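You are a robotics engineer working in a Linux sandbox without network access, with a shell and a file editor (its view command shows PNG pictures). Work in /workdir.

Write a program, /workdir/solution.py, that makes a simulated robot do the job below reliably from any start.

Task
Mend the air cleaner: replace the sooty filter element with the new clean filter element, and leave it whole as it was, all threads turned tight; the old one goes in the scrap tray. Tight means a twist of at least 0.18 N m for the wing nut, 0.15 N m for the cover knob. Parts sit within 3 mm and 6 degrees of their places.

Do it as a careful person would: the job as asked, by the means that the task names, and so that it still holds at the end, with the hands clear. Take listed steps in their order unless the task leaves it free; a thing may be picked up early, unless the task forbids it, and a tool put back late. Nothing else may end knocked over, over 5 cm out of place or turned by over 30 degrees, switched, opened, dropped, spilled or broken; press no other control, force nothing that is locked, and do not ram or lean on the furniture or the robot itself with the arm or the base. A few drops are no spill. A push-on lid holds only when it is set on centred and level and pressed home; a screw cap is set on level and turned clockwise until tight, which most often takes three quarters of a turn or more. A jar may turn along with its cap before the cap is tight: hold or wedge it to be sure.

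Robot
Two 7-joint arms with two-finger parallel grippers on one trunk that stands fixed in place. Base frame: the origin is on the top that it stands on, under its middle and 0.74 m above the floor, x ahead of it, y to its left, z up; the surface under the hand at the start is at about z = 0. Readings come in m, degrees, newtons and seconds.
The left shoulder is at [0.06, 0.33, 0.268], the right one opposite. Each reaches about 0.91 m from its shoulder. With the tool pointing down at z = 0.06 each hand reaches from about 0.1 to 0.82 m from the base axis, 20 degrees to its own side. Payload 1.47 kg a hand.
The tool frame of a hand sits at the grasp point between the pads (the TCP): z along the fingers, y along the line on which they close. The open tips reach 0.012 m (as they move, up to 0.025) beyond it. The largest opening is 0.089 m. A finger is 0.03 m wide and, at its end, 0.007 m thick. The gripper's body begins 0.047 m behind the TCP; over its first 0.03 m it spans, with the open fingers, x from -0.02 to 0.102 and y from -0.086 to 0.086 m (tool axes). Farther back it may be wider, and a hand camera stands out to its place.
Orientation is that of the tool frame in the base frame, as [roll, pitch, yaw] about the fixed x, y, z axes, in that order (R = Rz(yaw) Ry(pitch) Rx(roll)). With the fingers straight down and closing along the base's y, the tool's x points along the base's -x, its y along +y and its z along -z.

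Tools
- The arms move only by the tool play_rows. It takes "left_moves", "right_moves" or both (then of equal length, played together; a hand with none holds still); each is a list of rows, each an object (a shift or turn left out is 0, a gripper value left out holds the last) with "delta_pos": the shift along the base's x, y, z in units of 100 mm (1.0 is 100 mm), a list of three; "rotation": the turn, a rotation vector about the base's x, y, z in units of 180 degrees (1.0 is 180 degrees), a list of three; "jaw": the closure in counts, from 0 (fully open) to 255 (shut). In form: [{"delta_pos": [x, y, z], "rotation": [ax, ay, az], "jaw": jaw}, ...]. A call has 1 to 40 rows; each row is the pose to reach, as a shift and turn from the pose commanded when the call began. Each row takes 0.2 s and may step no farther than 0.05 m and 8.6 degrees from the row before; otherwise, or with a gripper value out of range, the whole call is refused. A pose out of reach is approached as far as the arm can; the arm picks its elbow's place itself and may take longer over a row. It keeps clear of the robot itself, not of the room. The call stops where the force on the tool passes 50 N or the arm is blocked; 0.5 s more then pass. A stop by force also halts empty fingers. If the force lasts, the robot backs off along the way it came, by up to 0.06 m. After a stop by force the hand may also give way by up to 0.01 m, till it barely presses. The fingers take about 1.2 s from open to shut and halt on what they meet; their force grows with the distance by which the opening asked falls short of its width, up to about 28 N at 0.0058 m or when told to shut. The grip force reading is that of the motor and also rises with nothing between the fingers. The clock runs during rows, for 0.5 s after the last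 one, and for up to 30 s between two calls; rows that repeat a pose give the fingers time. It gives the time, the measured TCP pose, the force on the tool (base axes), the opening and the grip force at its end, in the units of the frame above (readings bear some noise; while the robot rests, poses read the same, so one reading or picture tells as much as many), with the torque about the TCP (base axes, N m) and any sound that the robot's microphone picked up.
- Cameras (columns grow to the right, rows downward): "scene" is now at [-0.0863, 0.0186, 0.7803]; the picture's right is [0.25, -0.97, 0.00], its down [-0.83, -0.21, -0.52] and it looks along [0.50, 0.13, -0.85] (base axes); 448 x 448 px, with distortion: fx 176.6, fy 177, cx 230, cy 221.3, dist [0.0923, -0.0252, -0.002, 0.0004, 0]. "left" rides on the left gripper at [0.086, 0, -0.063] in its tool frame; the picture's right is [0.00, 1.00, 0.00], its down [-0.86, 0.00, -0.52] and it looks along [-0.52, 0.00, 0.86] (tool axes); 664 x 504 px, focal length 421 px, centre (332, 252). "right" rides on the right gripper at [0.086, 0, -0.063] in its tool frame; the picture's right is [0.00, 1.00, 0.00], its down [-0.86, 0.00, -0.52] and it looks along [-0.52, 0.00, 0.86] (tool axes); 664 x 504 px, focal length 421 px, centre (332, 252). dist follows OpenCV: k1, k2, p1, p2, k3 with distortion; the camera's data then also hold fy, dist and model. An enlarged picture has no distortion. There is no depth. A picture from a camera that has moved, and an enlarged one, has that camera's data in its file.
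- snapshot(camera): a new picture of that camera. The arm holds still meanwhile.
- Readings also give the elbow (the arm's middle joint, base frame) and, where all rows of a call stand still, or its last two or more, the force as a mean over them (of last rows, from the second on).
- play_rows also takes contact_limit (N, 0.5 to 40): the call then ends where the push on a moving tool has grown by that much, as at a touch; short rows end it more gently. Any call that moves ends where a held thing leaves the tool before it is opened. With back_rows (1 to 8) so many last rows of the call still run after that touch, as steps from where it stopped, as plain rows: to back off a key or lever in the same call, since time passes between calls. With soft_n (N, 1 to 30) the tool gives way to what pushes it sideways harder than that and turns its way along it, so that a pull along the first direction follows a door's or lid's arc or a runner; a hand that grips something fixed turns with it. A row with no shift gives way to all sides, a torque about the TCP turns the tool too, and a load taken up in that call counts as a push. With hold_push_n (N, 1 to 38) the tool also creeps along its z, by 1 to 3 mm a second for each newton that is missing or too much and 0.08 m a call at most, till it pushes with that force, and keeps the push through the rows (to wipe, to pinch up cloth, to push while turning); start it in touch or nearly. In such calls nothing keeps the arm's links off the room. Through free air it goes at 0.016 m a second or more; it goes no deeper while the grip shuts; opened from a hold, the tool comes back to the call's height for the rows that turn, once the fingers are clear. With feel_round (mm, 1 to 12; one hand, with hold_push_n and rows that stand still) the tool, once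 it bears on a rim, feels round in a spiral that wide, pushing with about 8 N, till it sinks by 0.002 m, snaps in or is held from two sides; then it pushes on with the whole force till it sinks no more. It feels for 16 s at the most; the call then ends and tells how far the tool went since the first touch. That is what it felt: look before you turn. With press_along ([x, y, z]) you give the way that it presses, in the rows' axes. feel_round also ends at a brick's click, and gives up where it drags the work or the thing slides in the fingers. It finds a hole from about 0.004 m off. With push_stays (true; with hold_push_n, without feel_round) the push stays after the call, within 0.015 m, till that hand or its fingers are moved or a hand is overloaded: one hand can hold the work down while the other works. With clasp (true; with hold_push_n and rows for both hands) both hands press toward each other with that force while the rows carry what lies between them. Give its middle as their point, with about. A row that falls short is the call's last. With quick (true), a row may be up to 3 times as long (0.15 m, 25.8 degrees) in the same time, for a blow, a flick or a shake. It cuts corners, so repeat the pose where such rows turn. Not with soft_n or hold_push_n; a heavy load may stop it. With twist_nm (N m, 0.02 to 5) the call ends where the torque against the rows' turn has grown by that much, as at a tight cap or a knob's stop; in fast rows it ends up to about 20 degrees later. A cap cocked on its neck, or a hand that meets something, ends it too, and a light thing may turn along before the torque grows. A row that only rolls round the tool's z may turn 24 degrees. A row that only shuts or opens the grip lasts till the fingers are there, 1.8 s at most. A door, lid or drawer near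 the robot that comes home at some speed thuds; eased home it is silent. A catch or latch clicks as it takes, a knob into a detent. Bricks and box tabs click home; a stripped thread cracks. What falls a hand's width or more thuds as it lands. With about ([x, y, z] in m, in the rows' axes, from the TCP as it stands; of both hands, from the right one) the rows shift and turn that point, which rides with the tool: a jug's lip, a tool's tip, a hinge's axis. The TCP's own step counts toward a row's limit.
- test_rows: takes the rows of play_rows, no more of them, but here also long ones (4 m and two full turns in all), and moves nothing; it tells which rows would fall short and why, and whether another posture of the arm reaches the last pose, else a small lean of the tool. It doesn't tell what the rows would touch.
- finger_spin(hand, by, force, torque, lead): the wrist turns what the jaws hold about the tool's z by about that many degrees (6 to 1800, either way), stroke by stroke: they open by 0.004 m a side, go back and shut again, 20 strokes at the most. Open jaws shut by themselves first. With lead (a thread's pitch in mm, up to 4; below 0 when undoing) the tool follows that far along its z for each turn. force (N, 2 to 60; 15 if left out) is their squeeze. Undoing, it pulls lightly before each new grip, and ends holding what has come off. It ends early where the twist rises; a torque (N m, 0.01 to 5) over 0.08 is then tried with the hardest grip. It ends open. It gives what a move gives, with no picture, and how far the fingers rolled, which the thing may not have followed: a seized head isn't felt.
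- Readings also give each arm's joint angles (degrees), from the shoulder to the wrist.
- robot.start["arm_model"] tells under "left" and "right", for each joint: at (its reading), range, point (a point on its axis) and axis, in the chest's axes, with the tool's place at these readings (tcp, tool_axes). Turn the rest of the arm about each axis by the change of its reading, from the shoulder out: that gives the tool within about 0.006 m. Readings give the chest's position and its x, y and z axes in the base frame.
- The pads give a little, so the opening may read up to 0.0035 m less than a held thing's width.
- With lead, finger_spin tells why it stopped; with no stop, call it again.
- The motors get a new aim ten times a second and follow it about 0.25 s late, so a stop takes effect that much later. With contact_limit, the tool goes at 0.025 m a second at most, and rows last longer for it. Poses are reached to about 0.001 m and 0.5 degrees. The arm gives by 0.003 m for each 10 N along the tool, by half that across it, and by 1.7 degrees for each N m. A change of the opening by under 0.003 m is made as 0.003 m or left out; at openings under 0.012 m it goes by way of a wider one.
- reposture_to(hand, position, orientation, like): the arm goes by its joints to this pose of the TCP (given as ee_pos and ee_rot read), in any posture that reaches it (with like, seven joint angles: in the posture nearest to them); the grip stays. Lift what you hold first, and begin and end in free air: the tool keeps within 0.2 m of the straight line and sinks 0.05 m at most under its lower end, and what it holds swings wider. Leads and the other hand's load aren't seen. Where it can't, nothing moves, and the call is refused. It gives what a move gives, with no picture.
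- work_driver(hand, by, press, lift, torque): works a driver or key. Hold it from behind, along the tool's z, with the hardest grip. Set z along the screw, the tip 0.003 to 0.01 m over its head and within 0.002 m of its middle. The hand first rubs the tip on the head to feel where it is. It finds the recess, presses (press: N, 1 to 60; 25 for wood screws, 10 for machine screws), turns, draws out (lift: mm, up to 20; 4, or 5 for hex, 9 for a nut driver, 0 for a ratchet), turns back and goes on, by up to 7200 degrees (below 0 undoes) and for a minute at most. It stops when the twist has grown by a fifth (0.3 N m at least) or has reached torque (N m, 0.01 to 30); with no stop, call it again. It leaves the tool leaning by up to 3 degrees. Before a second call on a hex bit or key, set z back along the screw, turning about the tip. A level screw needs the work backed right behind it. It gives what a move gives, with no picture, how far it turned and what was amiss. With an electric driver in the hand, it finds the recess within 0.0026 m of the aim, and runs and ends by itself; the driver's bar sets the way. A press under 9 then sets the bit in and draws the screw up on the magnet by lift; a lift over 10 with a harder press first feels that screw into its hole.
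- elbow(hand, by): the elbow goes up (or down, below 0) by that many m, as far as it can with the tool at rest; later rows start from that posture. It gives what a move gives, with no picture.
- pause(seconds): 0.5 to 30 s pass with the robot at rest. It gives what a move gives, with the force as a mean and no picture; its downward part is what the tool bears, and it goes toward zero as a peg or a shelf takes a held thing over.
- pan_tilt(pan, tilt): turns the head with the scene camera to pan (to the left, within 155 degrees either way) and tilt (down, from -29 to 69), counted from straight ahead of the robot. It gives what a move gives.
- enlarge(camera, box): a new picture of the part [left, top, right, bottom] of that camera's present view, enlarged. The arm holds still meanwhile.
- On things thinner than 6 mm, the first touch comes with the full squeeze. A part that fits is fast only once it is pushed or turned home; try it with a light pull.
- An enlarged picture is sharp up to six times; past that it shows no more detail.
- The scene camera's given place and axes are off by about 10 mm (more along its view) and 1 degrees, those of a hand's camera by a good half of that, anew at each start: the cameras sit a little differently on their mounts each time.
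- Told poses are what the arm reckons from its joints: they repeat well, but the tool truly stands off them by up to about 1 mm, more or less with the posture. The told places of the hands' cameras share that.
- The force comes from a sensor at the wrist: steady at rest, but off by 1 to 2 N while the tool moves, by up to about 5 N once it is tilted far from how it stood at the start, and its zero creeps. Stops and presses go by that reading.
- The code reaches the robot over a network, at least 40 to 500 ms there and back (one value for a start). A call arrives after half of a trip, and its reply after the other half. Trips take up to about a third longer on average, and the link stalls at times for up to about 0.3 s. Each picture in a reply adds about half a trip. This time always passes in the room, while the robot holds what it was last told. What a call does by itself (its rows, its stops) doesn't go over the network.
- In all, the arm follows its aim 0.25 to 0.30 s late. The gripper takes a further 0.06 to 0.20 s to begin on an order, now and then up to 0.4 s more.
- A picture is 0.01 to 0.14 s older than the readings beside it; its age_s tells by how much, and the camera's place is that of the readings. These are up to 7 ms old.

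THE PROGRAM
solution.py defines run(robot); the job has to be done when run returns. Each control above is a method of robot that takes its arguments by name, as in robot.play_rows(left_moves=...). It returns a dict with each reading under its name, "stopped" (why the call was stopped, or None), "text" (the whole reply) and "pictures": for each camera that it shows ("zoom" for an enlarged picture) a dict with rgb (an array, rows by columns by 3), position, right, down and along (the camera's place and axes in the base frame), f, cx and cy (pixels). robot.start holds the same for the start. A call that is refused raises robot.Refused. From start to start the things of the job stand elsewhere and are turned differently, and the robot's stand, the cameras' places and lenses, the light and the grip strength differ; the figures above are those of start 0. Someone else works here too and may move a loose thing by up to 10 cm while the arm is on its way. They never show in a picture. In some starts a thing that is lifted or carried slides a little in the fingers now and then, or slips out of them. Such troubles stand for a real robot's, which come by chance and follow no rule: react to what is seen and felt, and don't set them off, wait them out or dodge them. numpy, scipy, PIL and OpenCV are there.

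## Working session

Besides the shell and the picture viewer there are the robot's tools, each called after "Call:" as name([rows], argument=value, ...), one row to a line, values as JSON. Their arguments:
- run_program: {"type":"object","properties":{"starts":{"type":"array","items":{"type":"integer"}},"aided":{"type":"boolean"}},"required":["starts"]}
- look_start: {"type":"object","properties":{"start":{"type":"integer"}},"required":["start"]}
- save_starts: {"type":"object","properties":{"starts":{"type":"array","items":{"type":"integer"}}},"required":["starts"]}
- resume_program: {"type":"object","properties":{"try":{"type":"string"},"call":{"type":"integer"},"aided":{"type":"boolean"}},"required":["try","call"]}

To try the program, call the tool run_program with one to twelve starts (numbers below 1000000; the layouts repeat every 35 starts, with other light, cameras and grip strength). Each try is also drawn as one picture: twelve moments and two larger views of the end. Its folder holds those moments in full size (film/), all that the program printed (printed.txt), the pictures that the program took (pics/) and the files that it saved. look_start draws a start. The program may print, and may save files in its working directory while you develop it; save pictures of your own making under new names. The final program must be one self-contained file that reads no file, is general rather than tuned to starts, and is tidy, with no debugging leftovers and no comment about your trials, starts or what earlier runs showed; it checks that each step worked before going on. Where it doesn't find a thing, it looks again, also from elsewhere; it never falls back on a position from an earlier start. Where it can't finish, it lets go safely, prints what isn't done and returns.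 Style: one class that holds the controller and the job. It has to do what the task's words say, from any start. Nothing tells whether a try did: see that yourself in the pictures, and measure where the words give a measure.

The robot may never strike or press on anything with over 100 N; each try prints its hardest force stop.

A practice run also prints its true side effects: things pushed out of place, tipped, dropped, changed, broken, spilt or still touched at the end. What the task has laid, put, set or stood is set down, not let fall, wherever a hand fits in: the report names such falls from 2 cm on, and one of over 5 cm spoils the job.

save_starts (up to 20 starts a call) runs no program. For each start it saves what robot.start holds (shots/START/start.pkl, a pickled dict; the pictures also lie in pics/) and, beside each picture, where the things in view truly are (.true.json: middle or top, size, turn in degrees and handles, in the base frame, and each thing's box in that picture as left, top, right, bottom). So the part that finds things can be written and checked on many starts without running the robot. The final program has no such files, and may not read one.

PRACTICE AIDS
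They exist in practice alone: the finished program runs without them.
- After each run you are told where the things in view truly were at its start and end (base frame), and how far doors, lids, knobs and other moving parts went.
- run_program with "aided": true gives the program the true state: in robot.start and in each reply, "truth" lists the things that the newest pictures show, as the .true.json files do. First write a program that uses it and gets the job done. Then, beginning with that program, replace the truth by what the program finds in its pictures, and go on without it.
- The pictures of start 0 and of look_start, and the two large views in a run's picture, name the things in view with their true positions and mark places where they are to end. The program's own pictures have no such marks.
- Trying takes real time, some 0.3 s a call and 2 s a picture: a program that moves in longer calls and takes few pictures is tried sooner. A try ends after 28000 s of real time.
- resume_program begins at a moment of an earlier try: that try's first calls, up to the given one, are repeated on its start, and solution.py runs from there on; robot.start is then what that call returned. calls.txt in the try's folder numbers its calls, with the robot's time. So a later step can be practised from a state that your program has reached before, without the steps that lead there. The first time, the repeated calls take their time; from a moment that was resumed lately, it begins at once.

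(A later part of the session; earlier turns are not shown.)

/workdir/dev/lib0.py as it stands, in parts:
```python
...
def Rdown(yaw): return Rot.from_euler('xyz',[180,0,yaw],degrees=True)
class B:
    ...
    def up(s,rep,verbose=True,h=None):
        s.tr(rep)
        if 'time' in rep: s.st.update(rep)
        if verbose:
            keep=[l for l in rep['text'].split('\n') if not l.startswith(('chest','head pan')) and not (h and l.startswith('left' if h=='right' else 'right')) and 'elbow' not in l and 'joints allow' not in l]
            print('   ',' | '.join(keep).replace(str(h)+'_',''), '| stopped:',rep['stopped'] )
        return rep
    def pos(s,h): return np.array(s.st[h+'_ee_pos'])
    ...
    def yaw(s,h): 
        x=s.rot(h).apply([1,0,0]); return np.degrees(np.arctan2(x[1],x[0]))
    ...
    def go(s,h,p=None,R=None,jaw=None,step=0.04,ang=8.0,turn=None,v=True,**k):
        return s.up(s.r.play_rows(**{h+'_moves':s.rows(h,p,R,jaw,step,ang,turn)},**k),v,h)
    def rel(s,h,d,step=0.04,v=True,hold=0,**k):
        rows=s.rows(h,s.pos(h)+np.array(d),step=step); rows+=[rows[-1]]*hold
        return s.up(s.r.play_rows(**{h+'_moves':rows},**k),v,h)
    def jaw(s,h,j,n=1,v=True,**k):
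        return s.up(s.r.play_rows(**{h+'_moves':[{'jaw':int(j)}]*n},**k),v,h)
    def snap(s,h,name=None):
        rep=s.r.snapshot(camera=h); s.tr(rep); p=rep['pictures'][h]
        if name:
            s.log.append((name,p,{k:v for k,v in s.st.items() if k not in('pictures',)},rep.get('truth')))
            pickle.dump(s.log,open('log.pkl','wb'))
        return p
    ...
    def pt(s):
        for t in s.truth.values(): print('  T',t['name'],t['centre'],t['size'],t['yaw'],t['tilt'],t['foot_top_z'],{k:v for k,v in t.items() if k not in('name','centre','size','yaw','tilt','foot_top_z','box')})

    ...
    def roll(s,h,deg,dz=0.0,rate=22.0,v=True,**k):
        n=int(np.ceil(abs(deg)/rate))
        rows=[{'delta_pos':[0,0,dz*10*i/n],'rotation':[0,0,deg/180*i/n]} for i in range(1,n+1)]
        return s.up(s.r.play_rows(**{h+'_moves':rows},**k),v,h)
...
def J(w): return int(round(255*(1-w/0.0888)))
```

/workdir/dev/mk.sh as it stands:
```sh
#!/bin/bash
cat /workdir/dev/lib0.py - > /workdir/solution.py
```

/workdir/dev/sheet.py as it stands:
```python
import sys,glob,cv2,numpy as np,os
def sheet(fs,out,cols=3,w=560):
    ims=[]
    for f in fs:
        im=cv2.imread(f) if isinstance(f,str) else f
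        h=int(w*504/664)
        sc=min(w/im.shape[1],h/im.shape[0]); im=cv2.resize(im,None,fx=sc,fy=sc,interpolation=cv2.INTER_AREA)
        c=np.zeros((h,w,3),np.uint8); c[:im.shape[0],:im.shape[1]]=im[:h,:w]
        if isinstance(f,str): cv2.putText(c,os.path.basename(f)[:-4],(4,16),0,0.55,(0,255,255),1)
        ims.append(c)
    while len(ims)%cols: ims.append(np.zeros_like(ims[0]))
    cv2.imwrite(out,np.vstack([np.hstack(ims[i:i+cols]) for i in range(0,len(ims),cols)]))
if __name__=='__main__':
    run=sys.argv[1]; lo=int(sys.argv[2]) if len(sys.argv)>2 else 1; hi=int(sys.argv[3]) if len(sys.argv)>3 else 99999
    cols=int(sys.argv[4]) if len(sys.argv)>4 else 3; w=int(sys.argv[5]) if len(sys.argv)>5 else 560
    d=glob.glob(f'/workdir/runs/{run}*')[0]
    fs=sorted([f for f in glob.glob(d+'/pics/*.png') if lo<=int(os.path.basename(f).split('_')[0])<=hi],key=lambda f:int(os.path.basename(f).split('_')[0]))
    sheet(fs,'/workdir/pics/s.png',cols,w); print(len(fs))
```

View /workdir/pics/s.png

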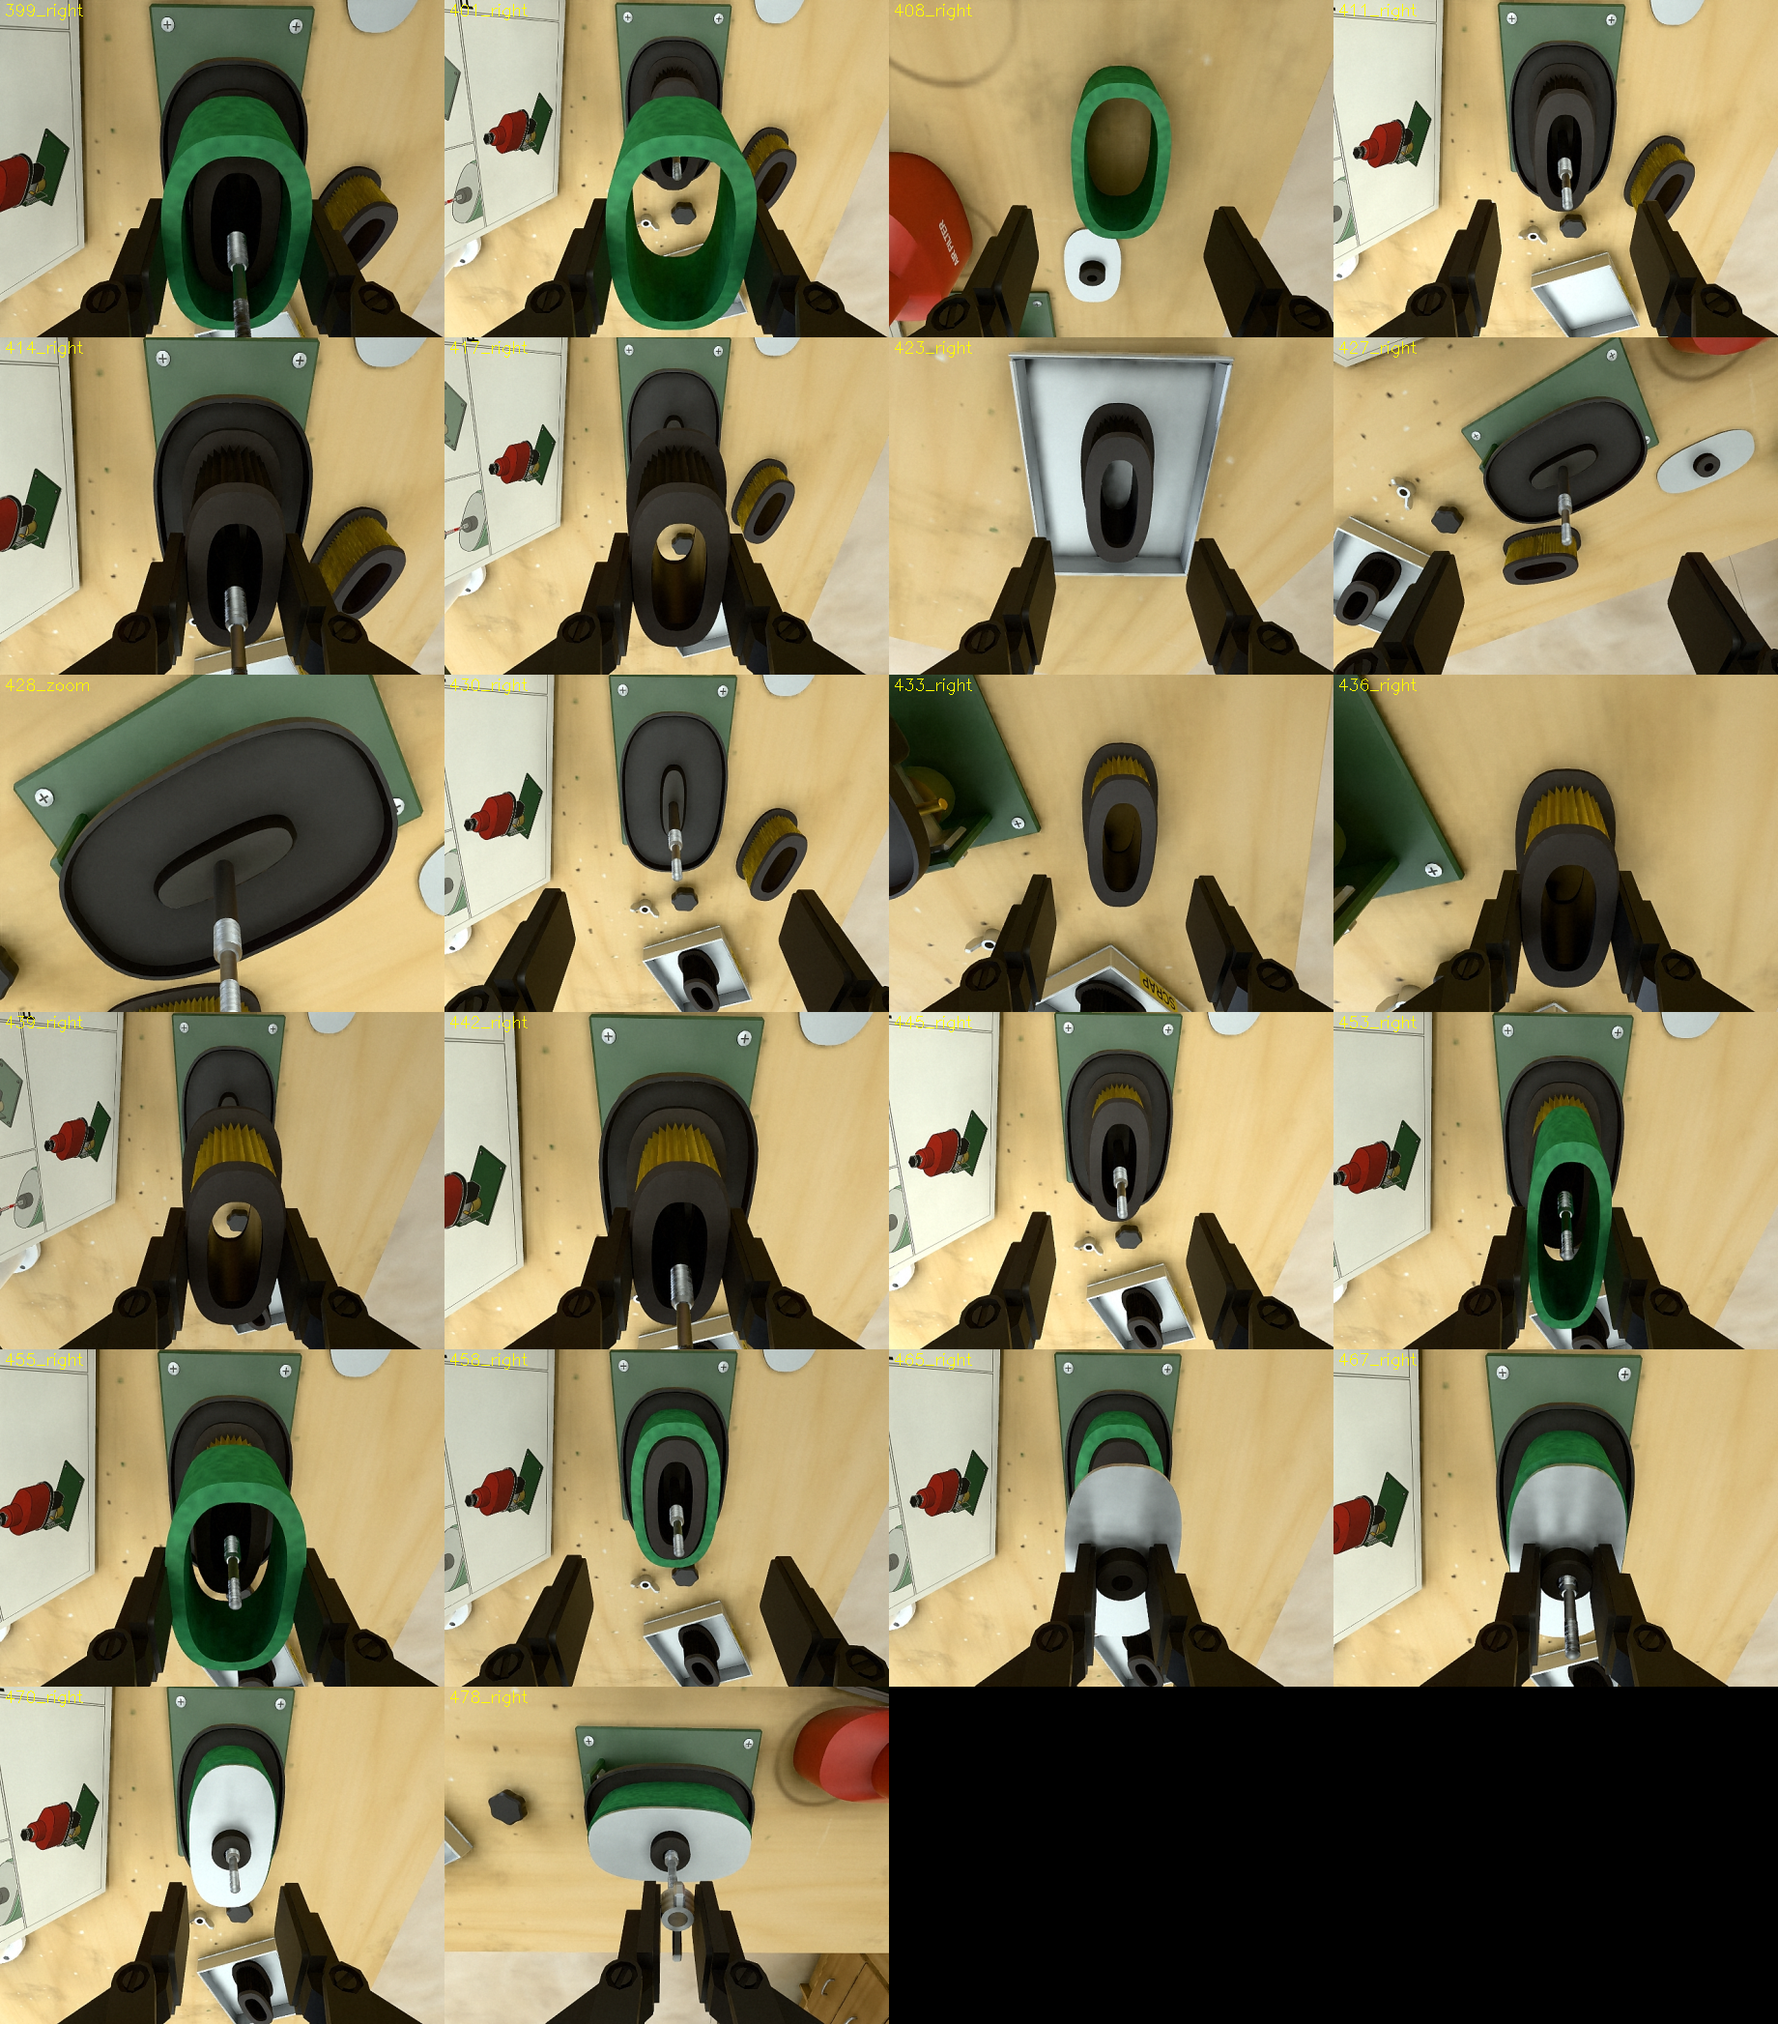

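```bash
cd /workdir; tail -1 runs/013_start7/calls.txt; dev/mk.sh <<'E'
import sys
def run(robot):
    sys.stdout=open('out.txt','w',buffering=1)
    b=B(robot); h='right'
    S=[0.4,-0.12]; C=[0.36,0.06]; K=[0.42,-0.28]
    def screw(name,stroke,wopen,yaw0,pitch,n):
        m=int(np.ceil(stroke/23))
        for i in range(n):
            z=b.pos(h)[2]
            rows=[{'rotation':[0,0,-stroke/180*k/m],'delta_pos':[0,0,-10*pitch*stroke/360*k/m]} for k in range(1,m+1)]
            r=b.up(robot.play_rows(right_moves=([{'jaw':255}] if i else [])+rows,twist_nm=0.12),1,h)
            if i<3:
                b.rel(h,[0,0,0.002],v=1); b.snap(h); print(b.truth[name]); b.rel(h,[0,0,-0.002],v=0)
            if r['stopped']:
                b.snap(h); print('STOP',i,b.truth[name])
                for k in range(8):
                    b.roll(h,-4,v=0); t=b.st[h+'_ft_torque']; print(b.yaw(h),b.st[h+'_width'],t,b.st['stopped'])
                    if t[2]>0.3: break
                b.snap(h); print('END',i,b.truth[name])
                return
            rows=[{'jaw':J(wopen)}]+[{'rotation':[0,0,stroke/180*k/m]} for k in range(1,m+1)]
            b.up(robot.play_rows(right_moves=rows),0,h)
    b.go(h,S+[0.205],Rdown(180))
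    b.rel(h,[0,0,-0.04],step=0.004,contact_limit=3); b.snap(h,'nuton'); print(b.truth['wing nut'])
    b.rel(h,[0,0,-0.0007])
    screw('wing nut',180,0.048,180,0.0008,16)
    b.jaw(h,J(0.03),v=0); b.rel(h,[0,0,0.07],v=0); b.snap(h,'nutdone')
    b.go(h,S+[0.23],Rdown(90),v=0)
    b.go(h,C+[0.22],Rdown(180),jaw=J(0.075),v=0)
    b.go(h,C+[0.092],Rdown(180),v=0)
    b.jaw(h,255)
    b.go(h,C+[0.28],Rdown(180),v=0)
    b.go(h,S+[0.28],Rdown(180),v=0); b.snap(h,'coverover')
    b.go(h,S+[0.19],Rdown(180)); b.snap(h,'coverover2')
    b.rel(h,[0,0,-0.025],step=0.003,contact_limit=4); b.snap(h,'coverin')
    b.jaw(h,J(0.075),v=0); b.go(h,S+[0.23],Rdown(180),v=0)
    b.go(h,K+[0.22],Rdown(176),jaw=J(0.05),v=0)
    b.go(h,K+[0.0285],Rdown(176),v=0)
    b.jaw(h,255)
    b.go(h,K+[0.22],Rdown(176),v=0)
    b.go(h,S+[0.22],Rdown(180),v=0)
    b.go(h,S+[0.208],Rdown(180)); b.snap(h,'knobover')
    print('CHECK',b.st['time'])
    b.rel(h,[0,0,-0.015],step=0.002,contact_limit=3); b.snap(h,'knobon'); print(b.truth['cover knob'])
    b.rel(h,[0,0,-0.0007])
    screw('cover knob',180,0.044,180,0.0008,16)
    b.jaw(h,J(0.05),v=0); b.rel(h,[0,0,0.07],v=0); b.snap(h,'done')
    b.pt()
E
```

```text
425 539.3 s snapshot
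```

Call:
resume_program(try="013_start7", call=425, aided=true)

```text
start 7: the program ran to its end; ended at 754 s after 119 calls; force stops 0; side effects: none; picture: runs/014_start7/film.png
truly, at the start (base frame, m): clean filter element middle [0.512, -0.208, 0.024], turned -105.0 degrees; filter cover middle [0.4, -0.12, 0.123], turned 90.0 degrees; cover knob middle [0.4, -0.12, 0.176], turned 90.0 degrees; scrap tray top [0.45, -0.435, 0.004], turned 114.0 degrees; air cleaner leaflet middle [0.202, -0.032, 0.133], turned 78.0 degrees; scrap tray middle [0.45, -0.435, 0.013], turned 114.0 degrees
truly, at the end (base frame, m): filter cover middle [0.4, -0.119, 0.123], turned 90.0 degrees; cover knob middle [0.4, -0.12, 0.176], turned 84.0 degrees; sooty filter element middle [0.449, -0.433, 0.028], turned 114.0 degrees; scrap tray top [0.45, -0.435, 0.004], turned 114.0 degrees; air cleaner leaflet middle [0.202, -0.032, 0.133], turned 78.0 degrees; scrap tray middle [0.45, -0.435, 0.013], turned 114.0 degrees
```

```bash
cd /workdir; sed -e 's/| joint angles: [^|]*//' -e 's/grip_force/gf/; s/wrist_force/F/; s/ft_torque/T/; s/ee_//g' runs/014*/out.txt | cut -c1-215; python3 dev/sheet.py 014 1 9999 4 460
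```

```text
    time: 540.2 | pos: [0.4005, -0.1201, 0.2056] | rot: [-179.7, -0.3, -179.8] | F: [0.3, 1.1, -0.6] | T: [-0.17, 0.03, 0.0] | width: 0.016 | gf: 27.6 | stopped: None
    time: 542.9 | pos: [0.401, -0.1202, 0.1722] | rot: [-179.7, -0.3, -179.8] | F: [0.4, 0.9, 0.8] | T: [-0.16, 0.04, -0.01] | width: 0.016 | gf: 27.9 | stopped in row 11 (right hand): the force on the tool changed 
{'name': 'wing nut', 'centre': [0.4, -0.12, 0.153], 'size': [0.04, 0.017, 0.02], 'yaw': -180.0, 'tilt': 0, 'foot_top_z': [0.143, 0.163]}
    time: 543.8 | pos: [0.401, -0.1202, 0.1722] | rot: [-179.8, -0.1, -179.8] | F: [3.0, 2.9, -0.8] | T: [-0.16, 0.06, 0.0] | width: 0.016 | gf: 28.0 | stopped: None
    time: 546.2 | pos: [0.4008, -0.1203, 0.172] | rot: [-179.7, -0.4, -0.4] | F: [2.7, 2.4, 2.5] | T: [-0.12, 0.02, 0.03] | width: 0.016 | gf: 28.2 | stopped: None
    time: 547.0 | pos: [0.4008, -0.1203, 0.172] | rot: [-179.8, -0.3, -0.2] | F: [2.4, 1.9, -1.6] | T: [-0.04, 0.02, -0.02] | width: 0.016 | gf: 27.4 | stopped: None
{'name': 'wing nut', 'centre': [0.4, -0.12, 0.153], 'size': [0.04, 0.017, 0.02], 'yaw': 0.0, 'tilt': 0, 'foot_top_z': [0.143, 0.163]}
    time: 554.1 | pos: [0.4013, -0.1203, 0.1708] | rot: [-179.4, -0.4, -0.3] | F: [3.8, 0.3, -0.2] | T: [-0.21, 0.0, 0.02] | width: 0.016 | gf: 28.4 | stopped: None
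    time: 555.0 | pos: [0.4014, -0.1203, 0.1708] | rot: [-179.6, -0.2, -0.4] | F: [6.6, 2.4, -5.1] | T: [-0.12, -0.1, -0.01] | width: 0.016 | gf: 28.5 | stopped: None
{'name': 'wing nut', 'centre': [0.4, -0.12, 0.153], 'size': [0.04, 0.017, 0.02], 'yaw': -180.0, 'tilt': 0, 'foot_top_z': [0.143, 0.163]}
    time: 562.0 | pos: [0.4014, -0.1204, 0.1704] | rot: [-179.5, -0.3, -0.2] | F: [4.1, 0.1, 0.1] | T: [-0.18, 0.03, 0.03] | width: 0.016 | gf: 27.9 | stopped: None
    time: 562.8 | pos: [0.4014, -0.1204, 0.1705] | rot: [-179.5, -0.4, -0.2] | F: [6.0, 2.0, -4.7] | T: [-0.17, -0.03, 0.01] | width: 0.016 | gf: 27.6 | stopped: None
{'name': 'wing nut', 'centre': [0.4, -0.12, 0.152], 'size': [0.04, 0.017, 0.02], 'yaw': 0.0, 'tilt': 0, 'foot_top_z': [0.142, 0.162]}
    time: 569.9 | pos: [0.4014, -0.1203, 0.1699] | rot: [-179.6, -0.1, -0.5] | F: [3.8, 0.5, 0.1] | T: [-0.16, -0.04, 0.03] | width: 0.016 | gf: 28.1 | stopped: None
    time: 576.2 | pos: [0.4019, -0.1202, 0.1693] | rot: [-179.4, -0.3, -0.6] | F: [3.7, 0.8, -0.2] | T: [-0.23, 0.0, 0.03] | width: 0.016 | gf: 27.6 | stopped: None
    time: 583.0 | pos: [0.402, -0.1202, 0.1697] | rot: [-179.6, -0.3, -0.4] | F: [3.9, 0.6, 0.0] | T: [-0.13, 0.0, 0.0] | width: 0.016 | gf: 27.6 | stopped: None
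    time: 589.1 | pos: [0.402, -0.1203, 0.1688] | rot: [-179.4, -0.1, -0.5] | F: [3.8, 0.6, 0.3] | T: [-0.12, 0.03, 0.03] | width: 0.016 | gf: 27.9 | stopped: None
    time: 595.5 | pos: [0.4016, -0.1204, 0.1682] | rot: [-179.5, -0.2, -0.6] | F: [4.5, -0.1, -0.4] | T: [-0.09, 0.07, 0.0] | width: 0.016 | gf: 27.3 | stopped: None
    time: 601.7 | pos: [0.4021, -0.1202, 0.1682] | rot: [-179.5, -0.1, -0.5] | F: [4.1, -0.6, -0.1] | T: [-0.14, -0.04, 0.03] | width: 0.016 | gf: 28.6 | stopped: None
    time: 608.8 | pos: [0.4019, -0.1205, 0.1678] | rot: [-179.6, -0.2, -0.4] | F: [3.8, -0.2, 0.4] | T: [-0.18, 0.04, 0.02] | width: 0.016 | gf: 27.8 | stopped: None
    time: 615.1 | pos: [0.4018, -0.1203, 0.1668] | rot: [-179.5, -0.2, -0.6] | F: [2.9, -0.2, 0.2] | T: [-0.15, -0.03, 0.03] | width: 0.016 | gf: 27.6 | stopped: None
    time: 621.3 | pos: [0.4019, -0.1203, 0.1668] | rot: [-179.6, -0.1, -0.2] | F: [3.7, 0.0, 0.5] | T: [-0.19, 0.03, 0.08] | width: 0.016 | gf: 28.2 | stopped: None
    time: 626.5 | pos: [0.4007, -0.1199, 0.1669] | rot: [-179.8, -0.3, 170.7] | F: [0.3, 0.0, 1.3] | T: [-0.2, 0.09, -0.07] | width: 0.0156 | gf: 28.4 | stopped in row 3 (right hand): the torque grew by the amount a
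STOP 12 {'name': 'wing nut', 'centre': [0.4, -0.12, 0.149], 'size': [0.04, 0.017, 0.02], 'yaw': -180.0, 'tilt': 0, 'foot_top_z': [0.139, 0.159]}
166.8 0.0156 [-0.19, 0.09, 0.03] None
163.0 0.0152 [-0.23, 0.07, -0.03] None
159.1 0.0152 [-0.22, 0.04, 0.08] None
154.9 0.0152 [-0.25, 0.06, 0.1] None
151.2 0.0152 [-0.2, 0.19, 0.11] None
146.9 0.0152 [-0.3, 0.1, 0.1] None
143.2 0.0152 [-0.12, 0.15, 0.16] None
139.0 0.0152 [-0.13, 0.11, 0.15] None
END 12 {'name': 'wing nut', 'centre': [0.4, -0.12, 0.149], 'size': [0.04, 0.017, 0.02], 'yaw': 159.0, 'tilt': 0, 'foot_top_z': [0.139, 0.159]}
    time: 644.0 | pos: [0.3608, 0.0596, 0.0924] | rot: [179.7, 0.0, 179.8] | F: [0.3, 0.9, 0.7] | mean force: [0.83, 1.31, 0.33] | T: [-0.26, 0.12, 0.0] | width: 0.0532 | gf: 27.9 | stopped: None
    time: 648.6 | pos: [0.4004, -0.1195, 0.1904] | rot: [-179.8, 0.0, 179.9] | F: [0.5, 1.1, -0.6] | T: [-0.17, 0.06, 0.0] | width: 0.0532 | gf: 27.3 | stopped: None
    time: 651.2 | pos: [0.4, -0.1192, 0.1709] | rot: [180.0, 0.3, -180.0] | F: [0.3, 1.0, 0.6] | T: [-0.15, 0.1, 0.02] | width: 0.0532 | gf: 27.7 | stopped in row 9 (right hand): the force on the tool changed by as 
    time: 658.2 | pos: [0.42, -0.2802, 0.0287] | rot: [-179.9, -0.1, 175.8] | F: [0.7, 0.9, 0.5] | mean force: [0.69, 1.01, 0.29] | T: [-0.16, 0.1, 0.01] | width: 0.0308 | gf: 28.0 | stopped: None
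    time: 662.4 | pos: [0.3997, -0.1203, 0.2078] | rot: [180.0, 0.0, -179.9] | F: [0.5, 0.9, 0.2] | T: [-0.14, 0.06, 0.0] | width: 0.0308 | gf: 27.7 | stopped: None
CHECK 662.4
    time: 664.1 | pos: [0.4, -0.1202, 0.2008] | rot: [180.0, 0.0, -179.9] | F: [1.3, 1.1, 0.3] | T: [-0.18, 0.09, 0.01] | width: 0.0308 | gf: 27.9 | stopped in row 6 (right hand): the force on the tool changed by as
{'name': 'cover knob', 'centre': [0.4, -0.12, 0.181], 'size': [0.034, 0.031, 0.018], 'yaw': 120.0, 'tilt': 0, 'foot_top_z': [0.172, 0.19]}
    time: 665.0 | pos: [0.4, -0.1201, 0.2008] | rot: [180.0, 0.0, -179.9] | F: [1.2, 0.9, 0.0] | T: [-0.16, 0.14, 0.03] | width: 0.0308 | gf: 27.7 | stopped: None
    time: 667.2 | pos: [0.4014, -0.12, 0.2002] | rot: [-179.9, -0.4, -0.5] | F: [6.2, 0.6, 1.2] | T: [-0.12, 0.0, 0.02] | width: 0.0308 | gf: 28.3 | stopped: None
    time: 668.0 | pos: [0.4014, -0.1201, 0.2002] | rot: [-179.8, -0.3, -0.5] | F: [7.5, 2.4, -2.9] | T: [-0.03, -0.08, 0.01] | width: 0.0308 | gf: 28.1 | stopped: None
{'name': 'cover knob', 'centre': [0.4, -0.12, 0.18], 'size': [0.034, 0.031, 0.018], 'yaw': -61.0, 'tilt': 0, 'foot_top_z': [0.171, 0.189]}
    time: 675.1 | pos: [0.4018, -0.1201, 0.199] | rot: [179.9, -0.4, -0.3] | F: [6.3, 1.1, -0.2] | T: [-0.22, 0.07, 0.01] | width: 0.0304 | gf: 28.0 | stopped: None
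    time: 675.9 | pos: [0.4017, -0.1201, 0.199] | rot: [179.8, -0.4, -0.3] | F: [7.0, 3.3, -3.7] | T: [-0.18, -0.07, 0.01] | width: 0.0304 | gf: 28.1 | stopped: None
{'name': 'cover knob', 'centre': [0.4, -0.12, 0.18], 'size': [0.034, 0.031, 0.018], 'yaw': 119.0, 'tilt': 0, 'foot_top_z': [0.171, 0.189]}
    time: 683.0 | pos: [0.402, -0.12, 0.1987] | rot: [179.9, -0.4, -0.6] | F: [5.7, 0.4, 0.0] | T: [-0.16, 0.04, 0.02] | width: 0.0304 | gf: 27.9 | stopped: None
    time: 683.8 | pos: [0.402, -0.12, 0.1987] | rot: [179.9, -0.5, -0.6] | F: [8.0, 3.4, -4.3] | T: [-0.15, -0.03, 0.01] | width: 0.0304 | gf: 27.4 | stopped: None
{'name': 'cover knob', 'centre': [0.4, -0.12, 0.18], 'size': [0.034, 0.031, 0.018], 'yaw': -62.0, 'tilt': 0, 'foot_top_z': [0.171, 0.189]}
    time: 690.9 | pos: [0.402, -0.1201, 0.1984] | rot: [-179.9, -0.3, -0.4] | F: [5.7, 1.9, -0.3] | T: [-0.18, -0.1, 0.02] | width: 0.0304 | gf: 28.1 | stopped: None
    time: 697.7 | pos: [0.4019, -0.1201, 0.1985] | rot: [-179.8, -0.3, -0.5] | F: [5.3, 1.4, -0.1] | T: [-0.06, -0.1, 0.0] | width: 0.0304 | gf: 28.0 | stopped: None
    time: 703.9 | pos: [0.4022, -0.1199, 0.1978] | rot: [-179.9, -0.3, -0.3] | F: [6.2, 1.7, -0.5] | T: [-0.16, -0.09, 0.01] | width: 0.0304 | gf: 27.6 | stopped: None
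    time: 710.1 | pos: [0.4018, -0.1202, 0.1976] | rot: [-180.0, -0.4, -0.3] | F: [6.0, 2.3, -0.3] | T: [-0.22, 0.06, 0.01] | width: 0.0304 | gf: 28.3 | stopped: None
    time: 716.4 | pos: [0.402, -0.1199, 0.197] | rot: [-179.9, -0.3, -0.4] | F: [4.9, 2.3, -0.3] | T: [-0.07, -0.13, 0.02] | width: 0.0308 | gf: 27.5 | stopped: None
    time: 723.0 | pos: [0.4022, -0.1201, 0.1968] | rot: [179.9, -0.3, -0.5] | F: [6.1, 3.7, -0.3] | T: [-0.25, -0.09, 0.02] | width: 0.0308 | gf: 27.8 | stopped: None
    time: 729.2 | pos: [0.4021, -0.1202, 0.1961] | rot: [180.0, -0.3, -0.4] | F: [5.7, 1.8, -0.1] | T: [-0.07, -0.11, 0.02] | width: 0.0308 | gf: 28.3 | stopped: None
    time: 735.2 | pos: [0.4023, -0.12, 0.1957] | rot: [180.0, -0.4, -0.7] | F: [6.1, 2.4, 0.0] | T: [-0.19, -0.1, 0.02] | width: 0.0308 | gf: 27.8 | stopped: None
    time: 741.8 | pos: [0.4019, -0.1202, 0.1953] | rot: [180.0, -0.2, -0.3] | F: [6.2, 2.3, -0.2] | T: [-0.14, -0.13, 0.07] | width: 0.0308 | gf: 28.0 | stopped: None
    time: 746.8 | pos: [0.4001, -0.12, 0.1956] | rot: [179.8, 0.0, 170.7] | F: [-0.4, 1.2, 0.6] | T: [-0.07, 0.07, -0.09] | width: 0.0308 | gf: 28.0 | stopped in row 3 (right hand): the torque grew by the amount ask
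STOP 12 {'name': 'cover knob', 'centre': [0.4, -0.12, 0.176], 'size': [0.034, 0.031, 0.018], 'yaw': 106.0, 'tilt': 0, 'foot_top_z': [0.167, 0.185]}
167.1 0.0308 [-0.26, 0.02, 0.08] None
163.0 0.0308 [-0.36, 0.03, 0.19] None
159.1 0.0308 [-0.31, 0.15, 0.23] None
155.3 0.0304 [0.06, 0.16, 0.15] None
151.4 0.0304 [-0.35, 0.06, 0.28] None
147.4 0.0304 [-0.22, 0.14, 0.35] None
END 12 {'name': 'cover knob', 'centre': [0.4, -0.12, 0.176], 'size': [0.034, 0.031, 0.018], 'yaw': 84.0, 'tilt': 0, 'foot_top_z': [0.167, 0.185]}
  T clean filter element [0.399, -0.12, 0.102] [0.1, 0.052, 0.048] -90.0 0 [0.078, 0.126] {}
  T foam sleeve [0.4, -0.121, 0.103] [0.104, 0.056, 0.041] 90.0 0 [0.082, 0.123] {}
  T filter plate [0.399, -0.121, 0.132] [0.1, 0.052, 0.013] 89.0 0 [0.126, 0.139] {}
  T filter cover [0.4, -0.119, 0.123] [0.12, 0.072, 0.089] 90.0 0 [0.078, 0.167] {}
  T wing nut [0.4, -0.12, 0.149] [0.04, 0.017, 0.02] 159.0 0 [0.139, 0.159] {}
  T cover knob [0.4, -0.12, 0.176] [0.034, 0.031, 0.018] 84.0 0 [0.167, 0.185] {}
  T sooty filter element [0.449, -0.433, 0.028] [0.1, 0.052, 0.048] 114.0 0 [0.004, 0.052] {}
  T air cleaner leaflet [0.202, -0.032, 0.133] [0.42, 0.193, 0.265] 78.0 0 [0.0, 0.265] {}
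  T scrap tray [0.45, -0.435, 0.013] [0.16, 0.12, 0.026] 114.0 0 [0.0, 0.026] {}
19
```

```bash
cd /workdir; cat > dev/kin0.py <<'E'
import numpy as np, pickle
from scipy.spatial.transform import Rotation as Rot
np.set_printoptions(precision=4, suppress=True, linewidth=200)
def rod(a,t):
    K=np.array([[0,-a[2],a[1]],[a[2],0,-a[0]],[-a[1],a[0],0]]); return np.eye(3)+np.sin(t)*K+(1-np.cos(t))*K@K
class Arm:
    def __init__(s,m,chest):
        s.at=np.radians(m['at']); s.P=np.array(m['point'])+chest; s.A=np.array(m['axis']); s.A/=np.linalg.norm(s.A,axis=1)[:,None]
        s.tcp=np.array(m['tcp'])+chest; s.R=np.array(m['tool_axes']).T; s.lim=np.radians(m['range'])
    def fk(s,q):
        R=np.eye(3); t=np.zeros(3); P=[];A=[]
        for i in range(7):
            P.append(R@s.P[i]+t); A.append(R@s.A[i])
            Ri=rod(s.A[i],q[i]-s.at[i]); t=t+R@(s.P[i]-Ri@s.P[i]); R=R@Ri
        return R@s.tcp+t,R@s.R,np.array(P),np.array(A)
    def jac(s,q):
        p,R,P,A=s.fk(q); return p,R,np.vstack([np.cross(A,p-P).T,A.T])
    def follow(s,q,p1,R1,W=np.ones(7),n=None):
        p0,R0,_=s.jac(q); rv=Rot.from_matrix(R1@R0.T).as_rotvec()
        n=n or int(max(np.linalg.norm(p1-p0)/0.01,np.linalg.norm(rv)/0.05))+1
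        for k in range(1,n+1):
            pt=p0+(p1-p0)*k/n; Rt=Rot.from_rotvec(rv*k/n).as_matrix()@R0
            for it in range(2):
                p,R,Jm=s.jac(q); e=np.r_[pt-p,Rot.from_matrix(Rt@R.T).as_rotvec()]
                q=q+W*(Jm.T@np.linalg.solve((Jm*W)@Jm.T+1e-6*np.eye(6),e))
        return q
E
cat > dev/t1.py <<'E'
from kin0 import *
import re,glob
d=pickle.load(open('shots/7/start.pkl','rb'))
a=Arm(d['arm_model']['right'],np.array(d['chest position']))
for h in('left','right'):
    b=Arm(d['arm_model'][h],np.array(d['chest position'])); p,R,P,A=b.fk(np.zeros(7)); print(h,p,R,P,A,sep='\n')
L=[]
for f in ['runs/007_start7/printed.txt','runs/008_start7/printed.txt','runs/009_start7/printed.txt']:
  for l in open(f):
    m=re.search(r'ee_pos: (\[.*?\]).*ee_rot: (\[.*?\]).*joint angles: (\[.*?\])',l)
    if m: L.append([np.array(eval(x)) for x in m.groups()])
for (p0,r0,q0),(p1,r1,q1) in zip(L[1:-1],L[2:]):
    if np.abs(q1-q0).max()<3: continue
    q=a.follow(np.radians(q0),p1,Rot.from_euler('xyz',r1,degrees=True).as_matrix())
    print(p1,r1[2],q1,(np.degrees(q)-q1).round(1),(a.fk(np.radians(q1))[0]-p1))
for s in range(35):
    d=pickle.load(open(f'shots/{s}/start.pkl','rb'))
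    import json
    t=json.load(open(f'shots/{s}/pics/000_scene.true.json'))
    print(s,[(d['pictures'][h]['f'],d['pictures'][h].get('dist')) for h in('left','right')],[(x['top'][:2],x['yaw']) for x in t['things'] if 'top' in x],d['left_joint angles'],d['right_joint angles'])
E
cd /workdir; PYTHONPATH=dev python3 dev/t1.py
```

```text
left
[-0.0413  0.33    1.1504]
[[-1.      0.      0.0001]
 [-0.     -1.     -0.0001]
 [ 0.0001 -0.0001  1.    ]]
[[ 0.0597  0.33    0.2681]
 [ 0.0597  0.33    0.2681]
 [ 0.0597  0.33    0.5611]
 [ 0.1122  0.33    0.5611]
 [ 0.0347  0.33    0.9036]
 [ 0.0347  0.33    0.9036]
 [-0.0413  0.33    1.0006]]
[[ 0.      0.     -1.    ]
 [ 0.0001  1.      0.    ]
 [ 0.      0.     -1.    ]
 [ 0.      1.     -0.    ]
 [-0.0001 -0.     -1.    ]
 [-0.      1.      0.0001]
 [-0.0001  0.0001 -1.    ]]
right
[-0.0411 -0.33    1.1504]
[[-1.      0.0001  0.    ]
 [-0.     -1.     -0.0001]
 [ 0.     -0.0001  1.    ]]
[[ 0.0597 -0.33    0.2681]
 [ 0.0597 -0.33    0.2681]
 [ 0.0597 -0.33    0.5611]
 [ 0.1122 -0.33    0.5611]
 [ 0.0348 -0.33    0.9036]
 [ 0.0348 -0.33    0.9036]
 [-0.0412 -0.33    1.0006]]
[[ 0.      0.      1.    ]
 [ 0.      1.      0.    ]
 [ 0.      0.      1.    ]
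 [ 0.      1.      0.    ]
 [ 0.0001 -0.0001  1.    ]
 [ 0.      1.      0.0001]
 [ 0.     -0.0001  1.    ]]
[ 0.3999 -0.1203  0.1945] 150.0 [108.  -34.5 -67.9 132.6 -35.   66.2 -90.2] [ 0.4 -0.3 -0.4 -0.1 -0.3  0.2  0.3] [-0.0005  0.0004  0.0006]
[ 0.4004 -0.121   0.1944] -92.8 [ 155.4 -115.5  -44.8  126.2  -88.2  140.9 -175.8] [-33.8  56.6 -25.5   3.8  33.3 -57.  -16.3] [-0.     -0.0001  0.0003]
[ 0.3989 -0.1194  0.2327] -92.5 [ 154.1 -106.4  -44.8  121.3  -80.   136.7 -174.5] [ 4.4 -3.8  4.  -0.2 -2.8  5.1  0.9] [-0.0003  0.     -0.0001]
[ 0.3999 -0.1197  0.2627] 179.3 [143.5 -89.1 -52.4 118.7 -68.6 121.7 -90.6] [ 6.7 -7.6  5.3 -0.9 -4.8  8.9  3. ] [-0.0005  0.0001 -0.0001]
[ 0.4202 -0.2792  0.2595] -180.0 [ 123.5  -99.2  -45.1  124.5  -69.6  131.6 -108. ] [ 0.   0.1 -0.  -0.  -0.  -0.  -0. ] [-0.0002 -0.0002 -0.0003]
[ 0.4199 -0.2801  0.0403] 180.0 [  98.8  -96.   -85.3  143.2  -89.5   97.6 -118.2] [  4.3 -28.    7.2   0.5 -13.5  26.   -2.5] [-0.0003 -0.0002  0.0003]
[ 0.4203 -0.2803  0.0681] 180.0 [  99.6  -94.4  -80.7  142.6  -85.    99.1 -117.9] [-0.  -0.  -0.  -0.1 -0.  -0.   0. ] [-0.0008  0.0004  0.    ]
[ 0.4004 -0.1198  0.2193] 180.0 [129.3 -72.7 -64.9 125.7 -61.4  99.3 -98.9] [ 2.7 -5.1  1.5 -0.5 -2.9  4.7  2. ] [-0.0001  0.      0.0002]
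[ 0.3998 -0.1207  0.1901] 180.0 [128.  -74.3 -68.3 128.7 -63.8  96.3 -98.9] [ 0.3 -0.6  0.1 -0.1 -0.3  0.5  0.3] [-0.0004 -0.0003 -0.    ]
[ 0.3996 -0.1196  0.1702] 180.0 [128.1 -75.9 -70.4 130.6 -66.9  95.1 -97.9] [-0.4  0.8 -0.3  0.1  0.4 -0.7 -0.2] [0.     0.0004 0.0006]
[ 0.3999 -0.1203  0.2909] -179.9 [ 131.2  -67.7  -58.2  117.1  -54.9  105.2 -100.5] [-0.   0.  -0.  -0.   0.  -0.  -0.1] [-0. -0. -0.]
[0.3599 0.0605 0.2893] 180.0 [163.3 -55.8 -74.1  99.4 -53.2  97.6 -89.9] [ 0.1 -0.1  0.1 -0.1 -0.2  0.1  0. ] [-0.0007 -0.0001 -0.0004]
[0.36   0.0605 0.1051] -179.9 [162.  -66.9 -90.  115.8 -68.9  80.2 -84. ] [ 0.1  0.4 -0.2 -0.   0.3 -0.4 -0.2] [ 0.0004 -0.0006  0.0001]
[0.36   0.0594 0.1528] 180.0 [161.1 -63.4 -85.1 113.6 -63.7  83.7 -85.6] [ 0.1 -0.7  0.3 -0.  -0.5  0.6  0.2] [-0.0002  0.0002  0.0005]
[ 0.3997 -0.1203  0.2306] -179.9 [ 128.2  -70.4  -64.1  124.9  -58.9   98.2 -100.2] [-1.3  2.3 -0.6  0.2  1.4 -2.  -1.1] [-0.0004  0.0006  0.0003]
[ 0.4005 -0.1194  0.2295] 134.7 [124.2 -61.7 -66.1 125.4 -53.6  91.2 -58.7] [ 0.2 -0.3 -0.1 -0.1 -0.3  0.3  0.1] [-0.0006  0.0004  0.0006]
[ 0.4002 -0.1196  0.2296] 89.9 [119.1 -53.7 -66.6 126.8 -48.   84.1 -18.4] [-0.2  0.5 -0.1 -0.   0.3 -0.3 -0.3] [-0.0008  0.0003  0.0003]
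[ 0.3595 -0.1204  0.2147] 179.6 [116.  -69.1 -52.3 155.9 -83.   89.4 -80.8] [-2.4  2.8  0.7  0.1  1.3 -3.4 -0.4] [-0.     -0.0003  0.0004]
[ 0.3996 -0.1196  0.1999] 0.0 [108.5 -34.7 -67.6 131.7 -35.   67.7  60.2] [ 5.2 -7.5 -2.1 -0.9 -6.7  4.7  5.3] [-0.0002 -0.0001  0.0002]
[ 0.3999 -0.1203  0.1671] 0.2 [110.  -33.6 -72.2 135.3 -36.8  61.4  60.3] [ 0.3 -0.1 -0.3 -0.1 -0.2  0.1  0.1] [-0.0008  0.0005  0.0004]
[ 0.4005 -0.1206  0.1669] 78.5 [118.6 -51.4 -74.8 133.  -51.3  73.7  -7.3] [-0.1  0.3 -0.1  0.   0.1 -0.3 -0.1] [-0.0005  0.0001  0.0002]
0 [(420.7, None), (420.7, None)] [([0.175, 0.197], -99.0)] [-64.5, -25.5, 27.2, 97.9, 11.8, 104.8, 143.4] [43.7, 3.4, 4.5, 90.8, -0.3, 85.7, -131.8]
1 [(420.7, None), (420.7, None)] [([0.287, 0.541], -105.0)] [-56.8, -30.7, 21.8, 108.1, 11.1, 100.5, 144.1] [79.1, -65.7, -36.7, 126.5, -35.4, 110.0, -131.6]
2 [(420.7, None), (420.7, None)] [] [-57.5, -25.9, 21.4, 115.4, 9.1, 88.9, 141.8] [50.6, -3.3, 5.0, 95.9, 0.3, 87.4, -124.4]
3 [(420.7, None), (420.7, None)] [([0.267, 0.283], -85.0)] [-53.2, -41.0, 26.3, 113.6, 17.4, 103.6, 151.5] [51.6, -3.4, 4.2, 97.3, 0.2, 86.0, -124.2]
4 [(420.7, None), (420.7, None)] [([0.079, -0.514], 77.0)] [44.6, 9.9, 7.8, 79.2, -1.3, 91.0, -127.8] [-48.1, -37.4, 19.3, 120.7, 11.6, 95.0, 148.5]
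5 [(420.7, None), (420.7, None)] [([0.462, 0.301], -107.0)] [-63.4, -20.4, 26.3, 106.7, 8.9, 91.8, 141.7] [48.9, -4.7, 5.4, 94.1, 0.4, 90.5, -125.8]
6 [(420.7, None), (420.7, None)] [([0.206, -0.211], 70.0)] [77.6, -45.8, -26.7, 107.0, -20.7, 114.3, -130.5] [25.5, 3.4, 7.9, 78.0, -0.5, 98.6, -146.8]
7 [(420.7, None), (420.7, None)] [([0.45, -0.435], 114.0)] [38.9, 2.6, 6.4, 79.0, -0.3, 98.3, -134.7] [78.4, -66.2, -31.7, 120.6, -32.9, 117.5, -132.2]
8 [(420.7, None), (420.7, None)] [([0.193, -0.094], -127.0)] [-58.6, -30.2, 30.6, 109.2, 15.0, 97.1, 150.4] [50.0, -3.4, 4.7, 90.6, 0.3, 92.7, -125.2]
9 [(420.7, None), (420.7, None)] [([0.177, -0.016], -40.0)] [85.0, -41.2, -39.3, 99.3, -26.9, 112.4, -137.7] [35.5, -5.3, 4.4, 87.5, 0.4, 97.8, -140.0]
10 [(420.7, None), (420.7, None)] [([0.163, 0.128], -85.0)] [42.9, -25.4, -9.7, 113.8, -4.1, 91.3, -146.0] [60.6, -18.8, -20.9, 101.3, -6.6, 96.3, -139.9]
11 [(420.7, None), (420.7, None)] [([0.212, 0.354], -87.0)] [-52.6, -25.6, 17.7, 106.9, 7.6, 97.5, 144.5] [41.8, 9.9, 10.9, 78.9, -1.9, 91.3, -127.5]
12 [(420.7, None), (420.7, None)] [([0.06, -0.519], 111.0)] [56.8, 1.7, 0.2, 81.4, 0.0, 96.9, -122.9] [-65.3, -22.3, 30.4, 111.1, 11.0, 88.4, 142.8]
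13 [(420.7, None), (420.7, None)] [([0.004, -0.153], 98.0)] [-61.3, -27.8, 30.3, 109.9, 13.7, 94.5, 147.3] [41.0, 0.3, 3.9, 87.0, -0.1, 92.7, -135.0]
14 [(420.7, None), (420.7, None)] [([0.42, 0.299], -159.0)] [-53.6, -39.6, 17.0, 110.6, 11.2, 107.4, 142.8] [40.9, 1.3, 4.1, 83.1, -0.1, 95.5, -134.9]
15 [(420.7, None), (420.7, None)] [([0.025, -0.571], 102.0)] [49.7, -2.4, 4.7, 85.3, 0.2, 97.2, -125.6] [-61.7, -22.1, 30.3, 100.3, 11.0, 98.8, 148.4]
16 [(420.7, None), (420.7, None)] [] [-41.7, -38.6, 13.7, 124.3, 8.5, 93.5, 149.7] [41.0, 0.6, 4.8, 90.0, -0.1, 89.3, -134.2]
17 [(420.7, None), (420.7, None)] [([0.176, -0.118], -99.0)] [-53.4, -18.2, 17.8, 96.5, 5.6, 100.9, 144.7] [45.7, 5.5, 4.1, 92.0, -0.4, 82.5, -130.1]
18 [(420.7, None), (420.7, None)] [] [38.9, 2.6, 8.7, 91.1, -0.4, 86.2, -132.3] [-61.2, -29.1, 25.3, 112.9, 12.0, 93.7, 142.1]
19 [(420.7, None), (420.7, None)] [([0.363, -0.376], 56.0)] [34.4, 1.5, 12.7, 93.4, -0.3, 85.1, -132.9] [-59.0, -22.8, 21.8, 114.1, 8.3, 87.2, 140.9]
20 [(420.7, None), (420.7, None)] [([0.172, -0.072], 167.0)] [-53.3, -17.6, 25.0, 110.6, 7.4, 85.5, 150.1] [51.9, -0.1, 5.0, 87.1, 0.0, 93.0, -123.1]
21 [(420.7, None), (420.7, None)] [([0.206, -0.404], 73.0)] [45.0, -1.3, 8.5, 78.1, 0.2, 103.2, -126.5] [-54.6, -44.8, 25.4, 119.4, 18.0, 101.9, 147.9]
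22 [(420.7, None), (420.7, None)] [([0.3, -0.217], 88.0)] [54.2, -26.5, -17.7, 109.8, -7.8, 95.5, -142.5] [57.0, -16.0, -18.2, 93.5, -5.1, 101.7, -141.6]
23 [(420.7, None), (420.7, None)] [([0.203, -0.574], 96.0)] [43.5, -5.0, 8.9, 88.0, 0.8, 97.0, -127.5] [-54.5, -33.7, 27.4, 111.9, 15.0, 98.5, 151.2]
24 [(420.7, None), (420.7, None)] [([0.228, 0.249], -113.0)] [-44.4, -32.0, 10.2, 114.2, 5.4, 97.4, 145.0] [48.1, -4.4, 4.4, 84.5, 0.3, 99.9, -127.4]
25 [(420.7, None), (420.7, None)] [([0.072, -0.523], 92.0)] [50.2, -1.8, 5.1, 87.0, 0.1, 94.9, -124.7] [-60.0, -18.0, 22.0, 102.5, 6.7, 94.2, 141.5]
26 [(420.7, None), (420.7, None)] [([0.44, -0.171], -73.0)] [62.5, -29.3, -23.8, 116.8, -11.4, 90.3, -138.6] [68.5, -30.4, -27.6, 115.9, -13.5, 91.6, -136.1]
27 [(420.7, None), (420.7, None)] [([0.252, -0.307], 108.0)] [33.9, -8.4, 3.1, 87.2, 0.4, 101.1, -143.0] [70.3, -26.3, -27.6, 101.4, -11.9, 101.7, -137.1]
28 [(420.7, None), (420.7, None)] [([0.204, 0.301], -71.0)] [-41.7, -32.9, 16.2, 122.6, 8.7, 89.3, 151.9] [41.0, 3.4, 5.5, 80.8, -0.3, 95.8, -133.5]
29 [(420.7, None), (420.7, None)] [([0.128, -0.048], 92.0)] [71.0, -49.4, -35.0, 117.5, -26.7, 104.5, -140.7] [39.0, 0.7, 5.3, 82.7, -0.1, 96.8, -135.7]
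30 [(420.7, None), (420.7, None)] [([0.046, -0.161], 96.0)] [59.3, -16.5, -19.8, 97.2, -5.5, 98.3, -140.5] [69.5, -33.7, -26.6, 107.3, -14.8, 103.0, -136.6]
31 [(420.7, None), (420.7, None)] [([0.222, 0.327], -85.0)] [-56.7, -40.0, 28.7, 115.0, 18.3, 100.8, 149.6] [41.7, 1.9, 4.9, 89.0, -0.2, 89.2, -133.4]
32 [(420.7, None), (420.7, None)] [([0.095, -0.574], 101.0)] [48.1, -4.6, 4.0, 83.8, 0.3, 100.8, -127.9] [-55.1, -35.7, 27.6, 115.3, 15.8, 96.9, 149.9]
33 [(420.7, None), (420.7, None)] [([0.454, -0.316], 117.0)] [51.1, -19.6, -13.7, 113.4, -4.6, 85.5, -141.5] [65.1, -37.3, -24.2, 110.9, -14.8, 103.4, -137.9]
34 [(420.7, None), (420.7, None)] [([0.183, 0.092], 118.0)] [44.0, -12.9, -5.9, 101.7, -1.4, 91.0, -141.7] [67.7, -36.9, -24.8, 105.5, -15.3, 108.1, -137.5]
```

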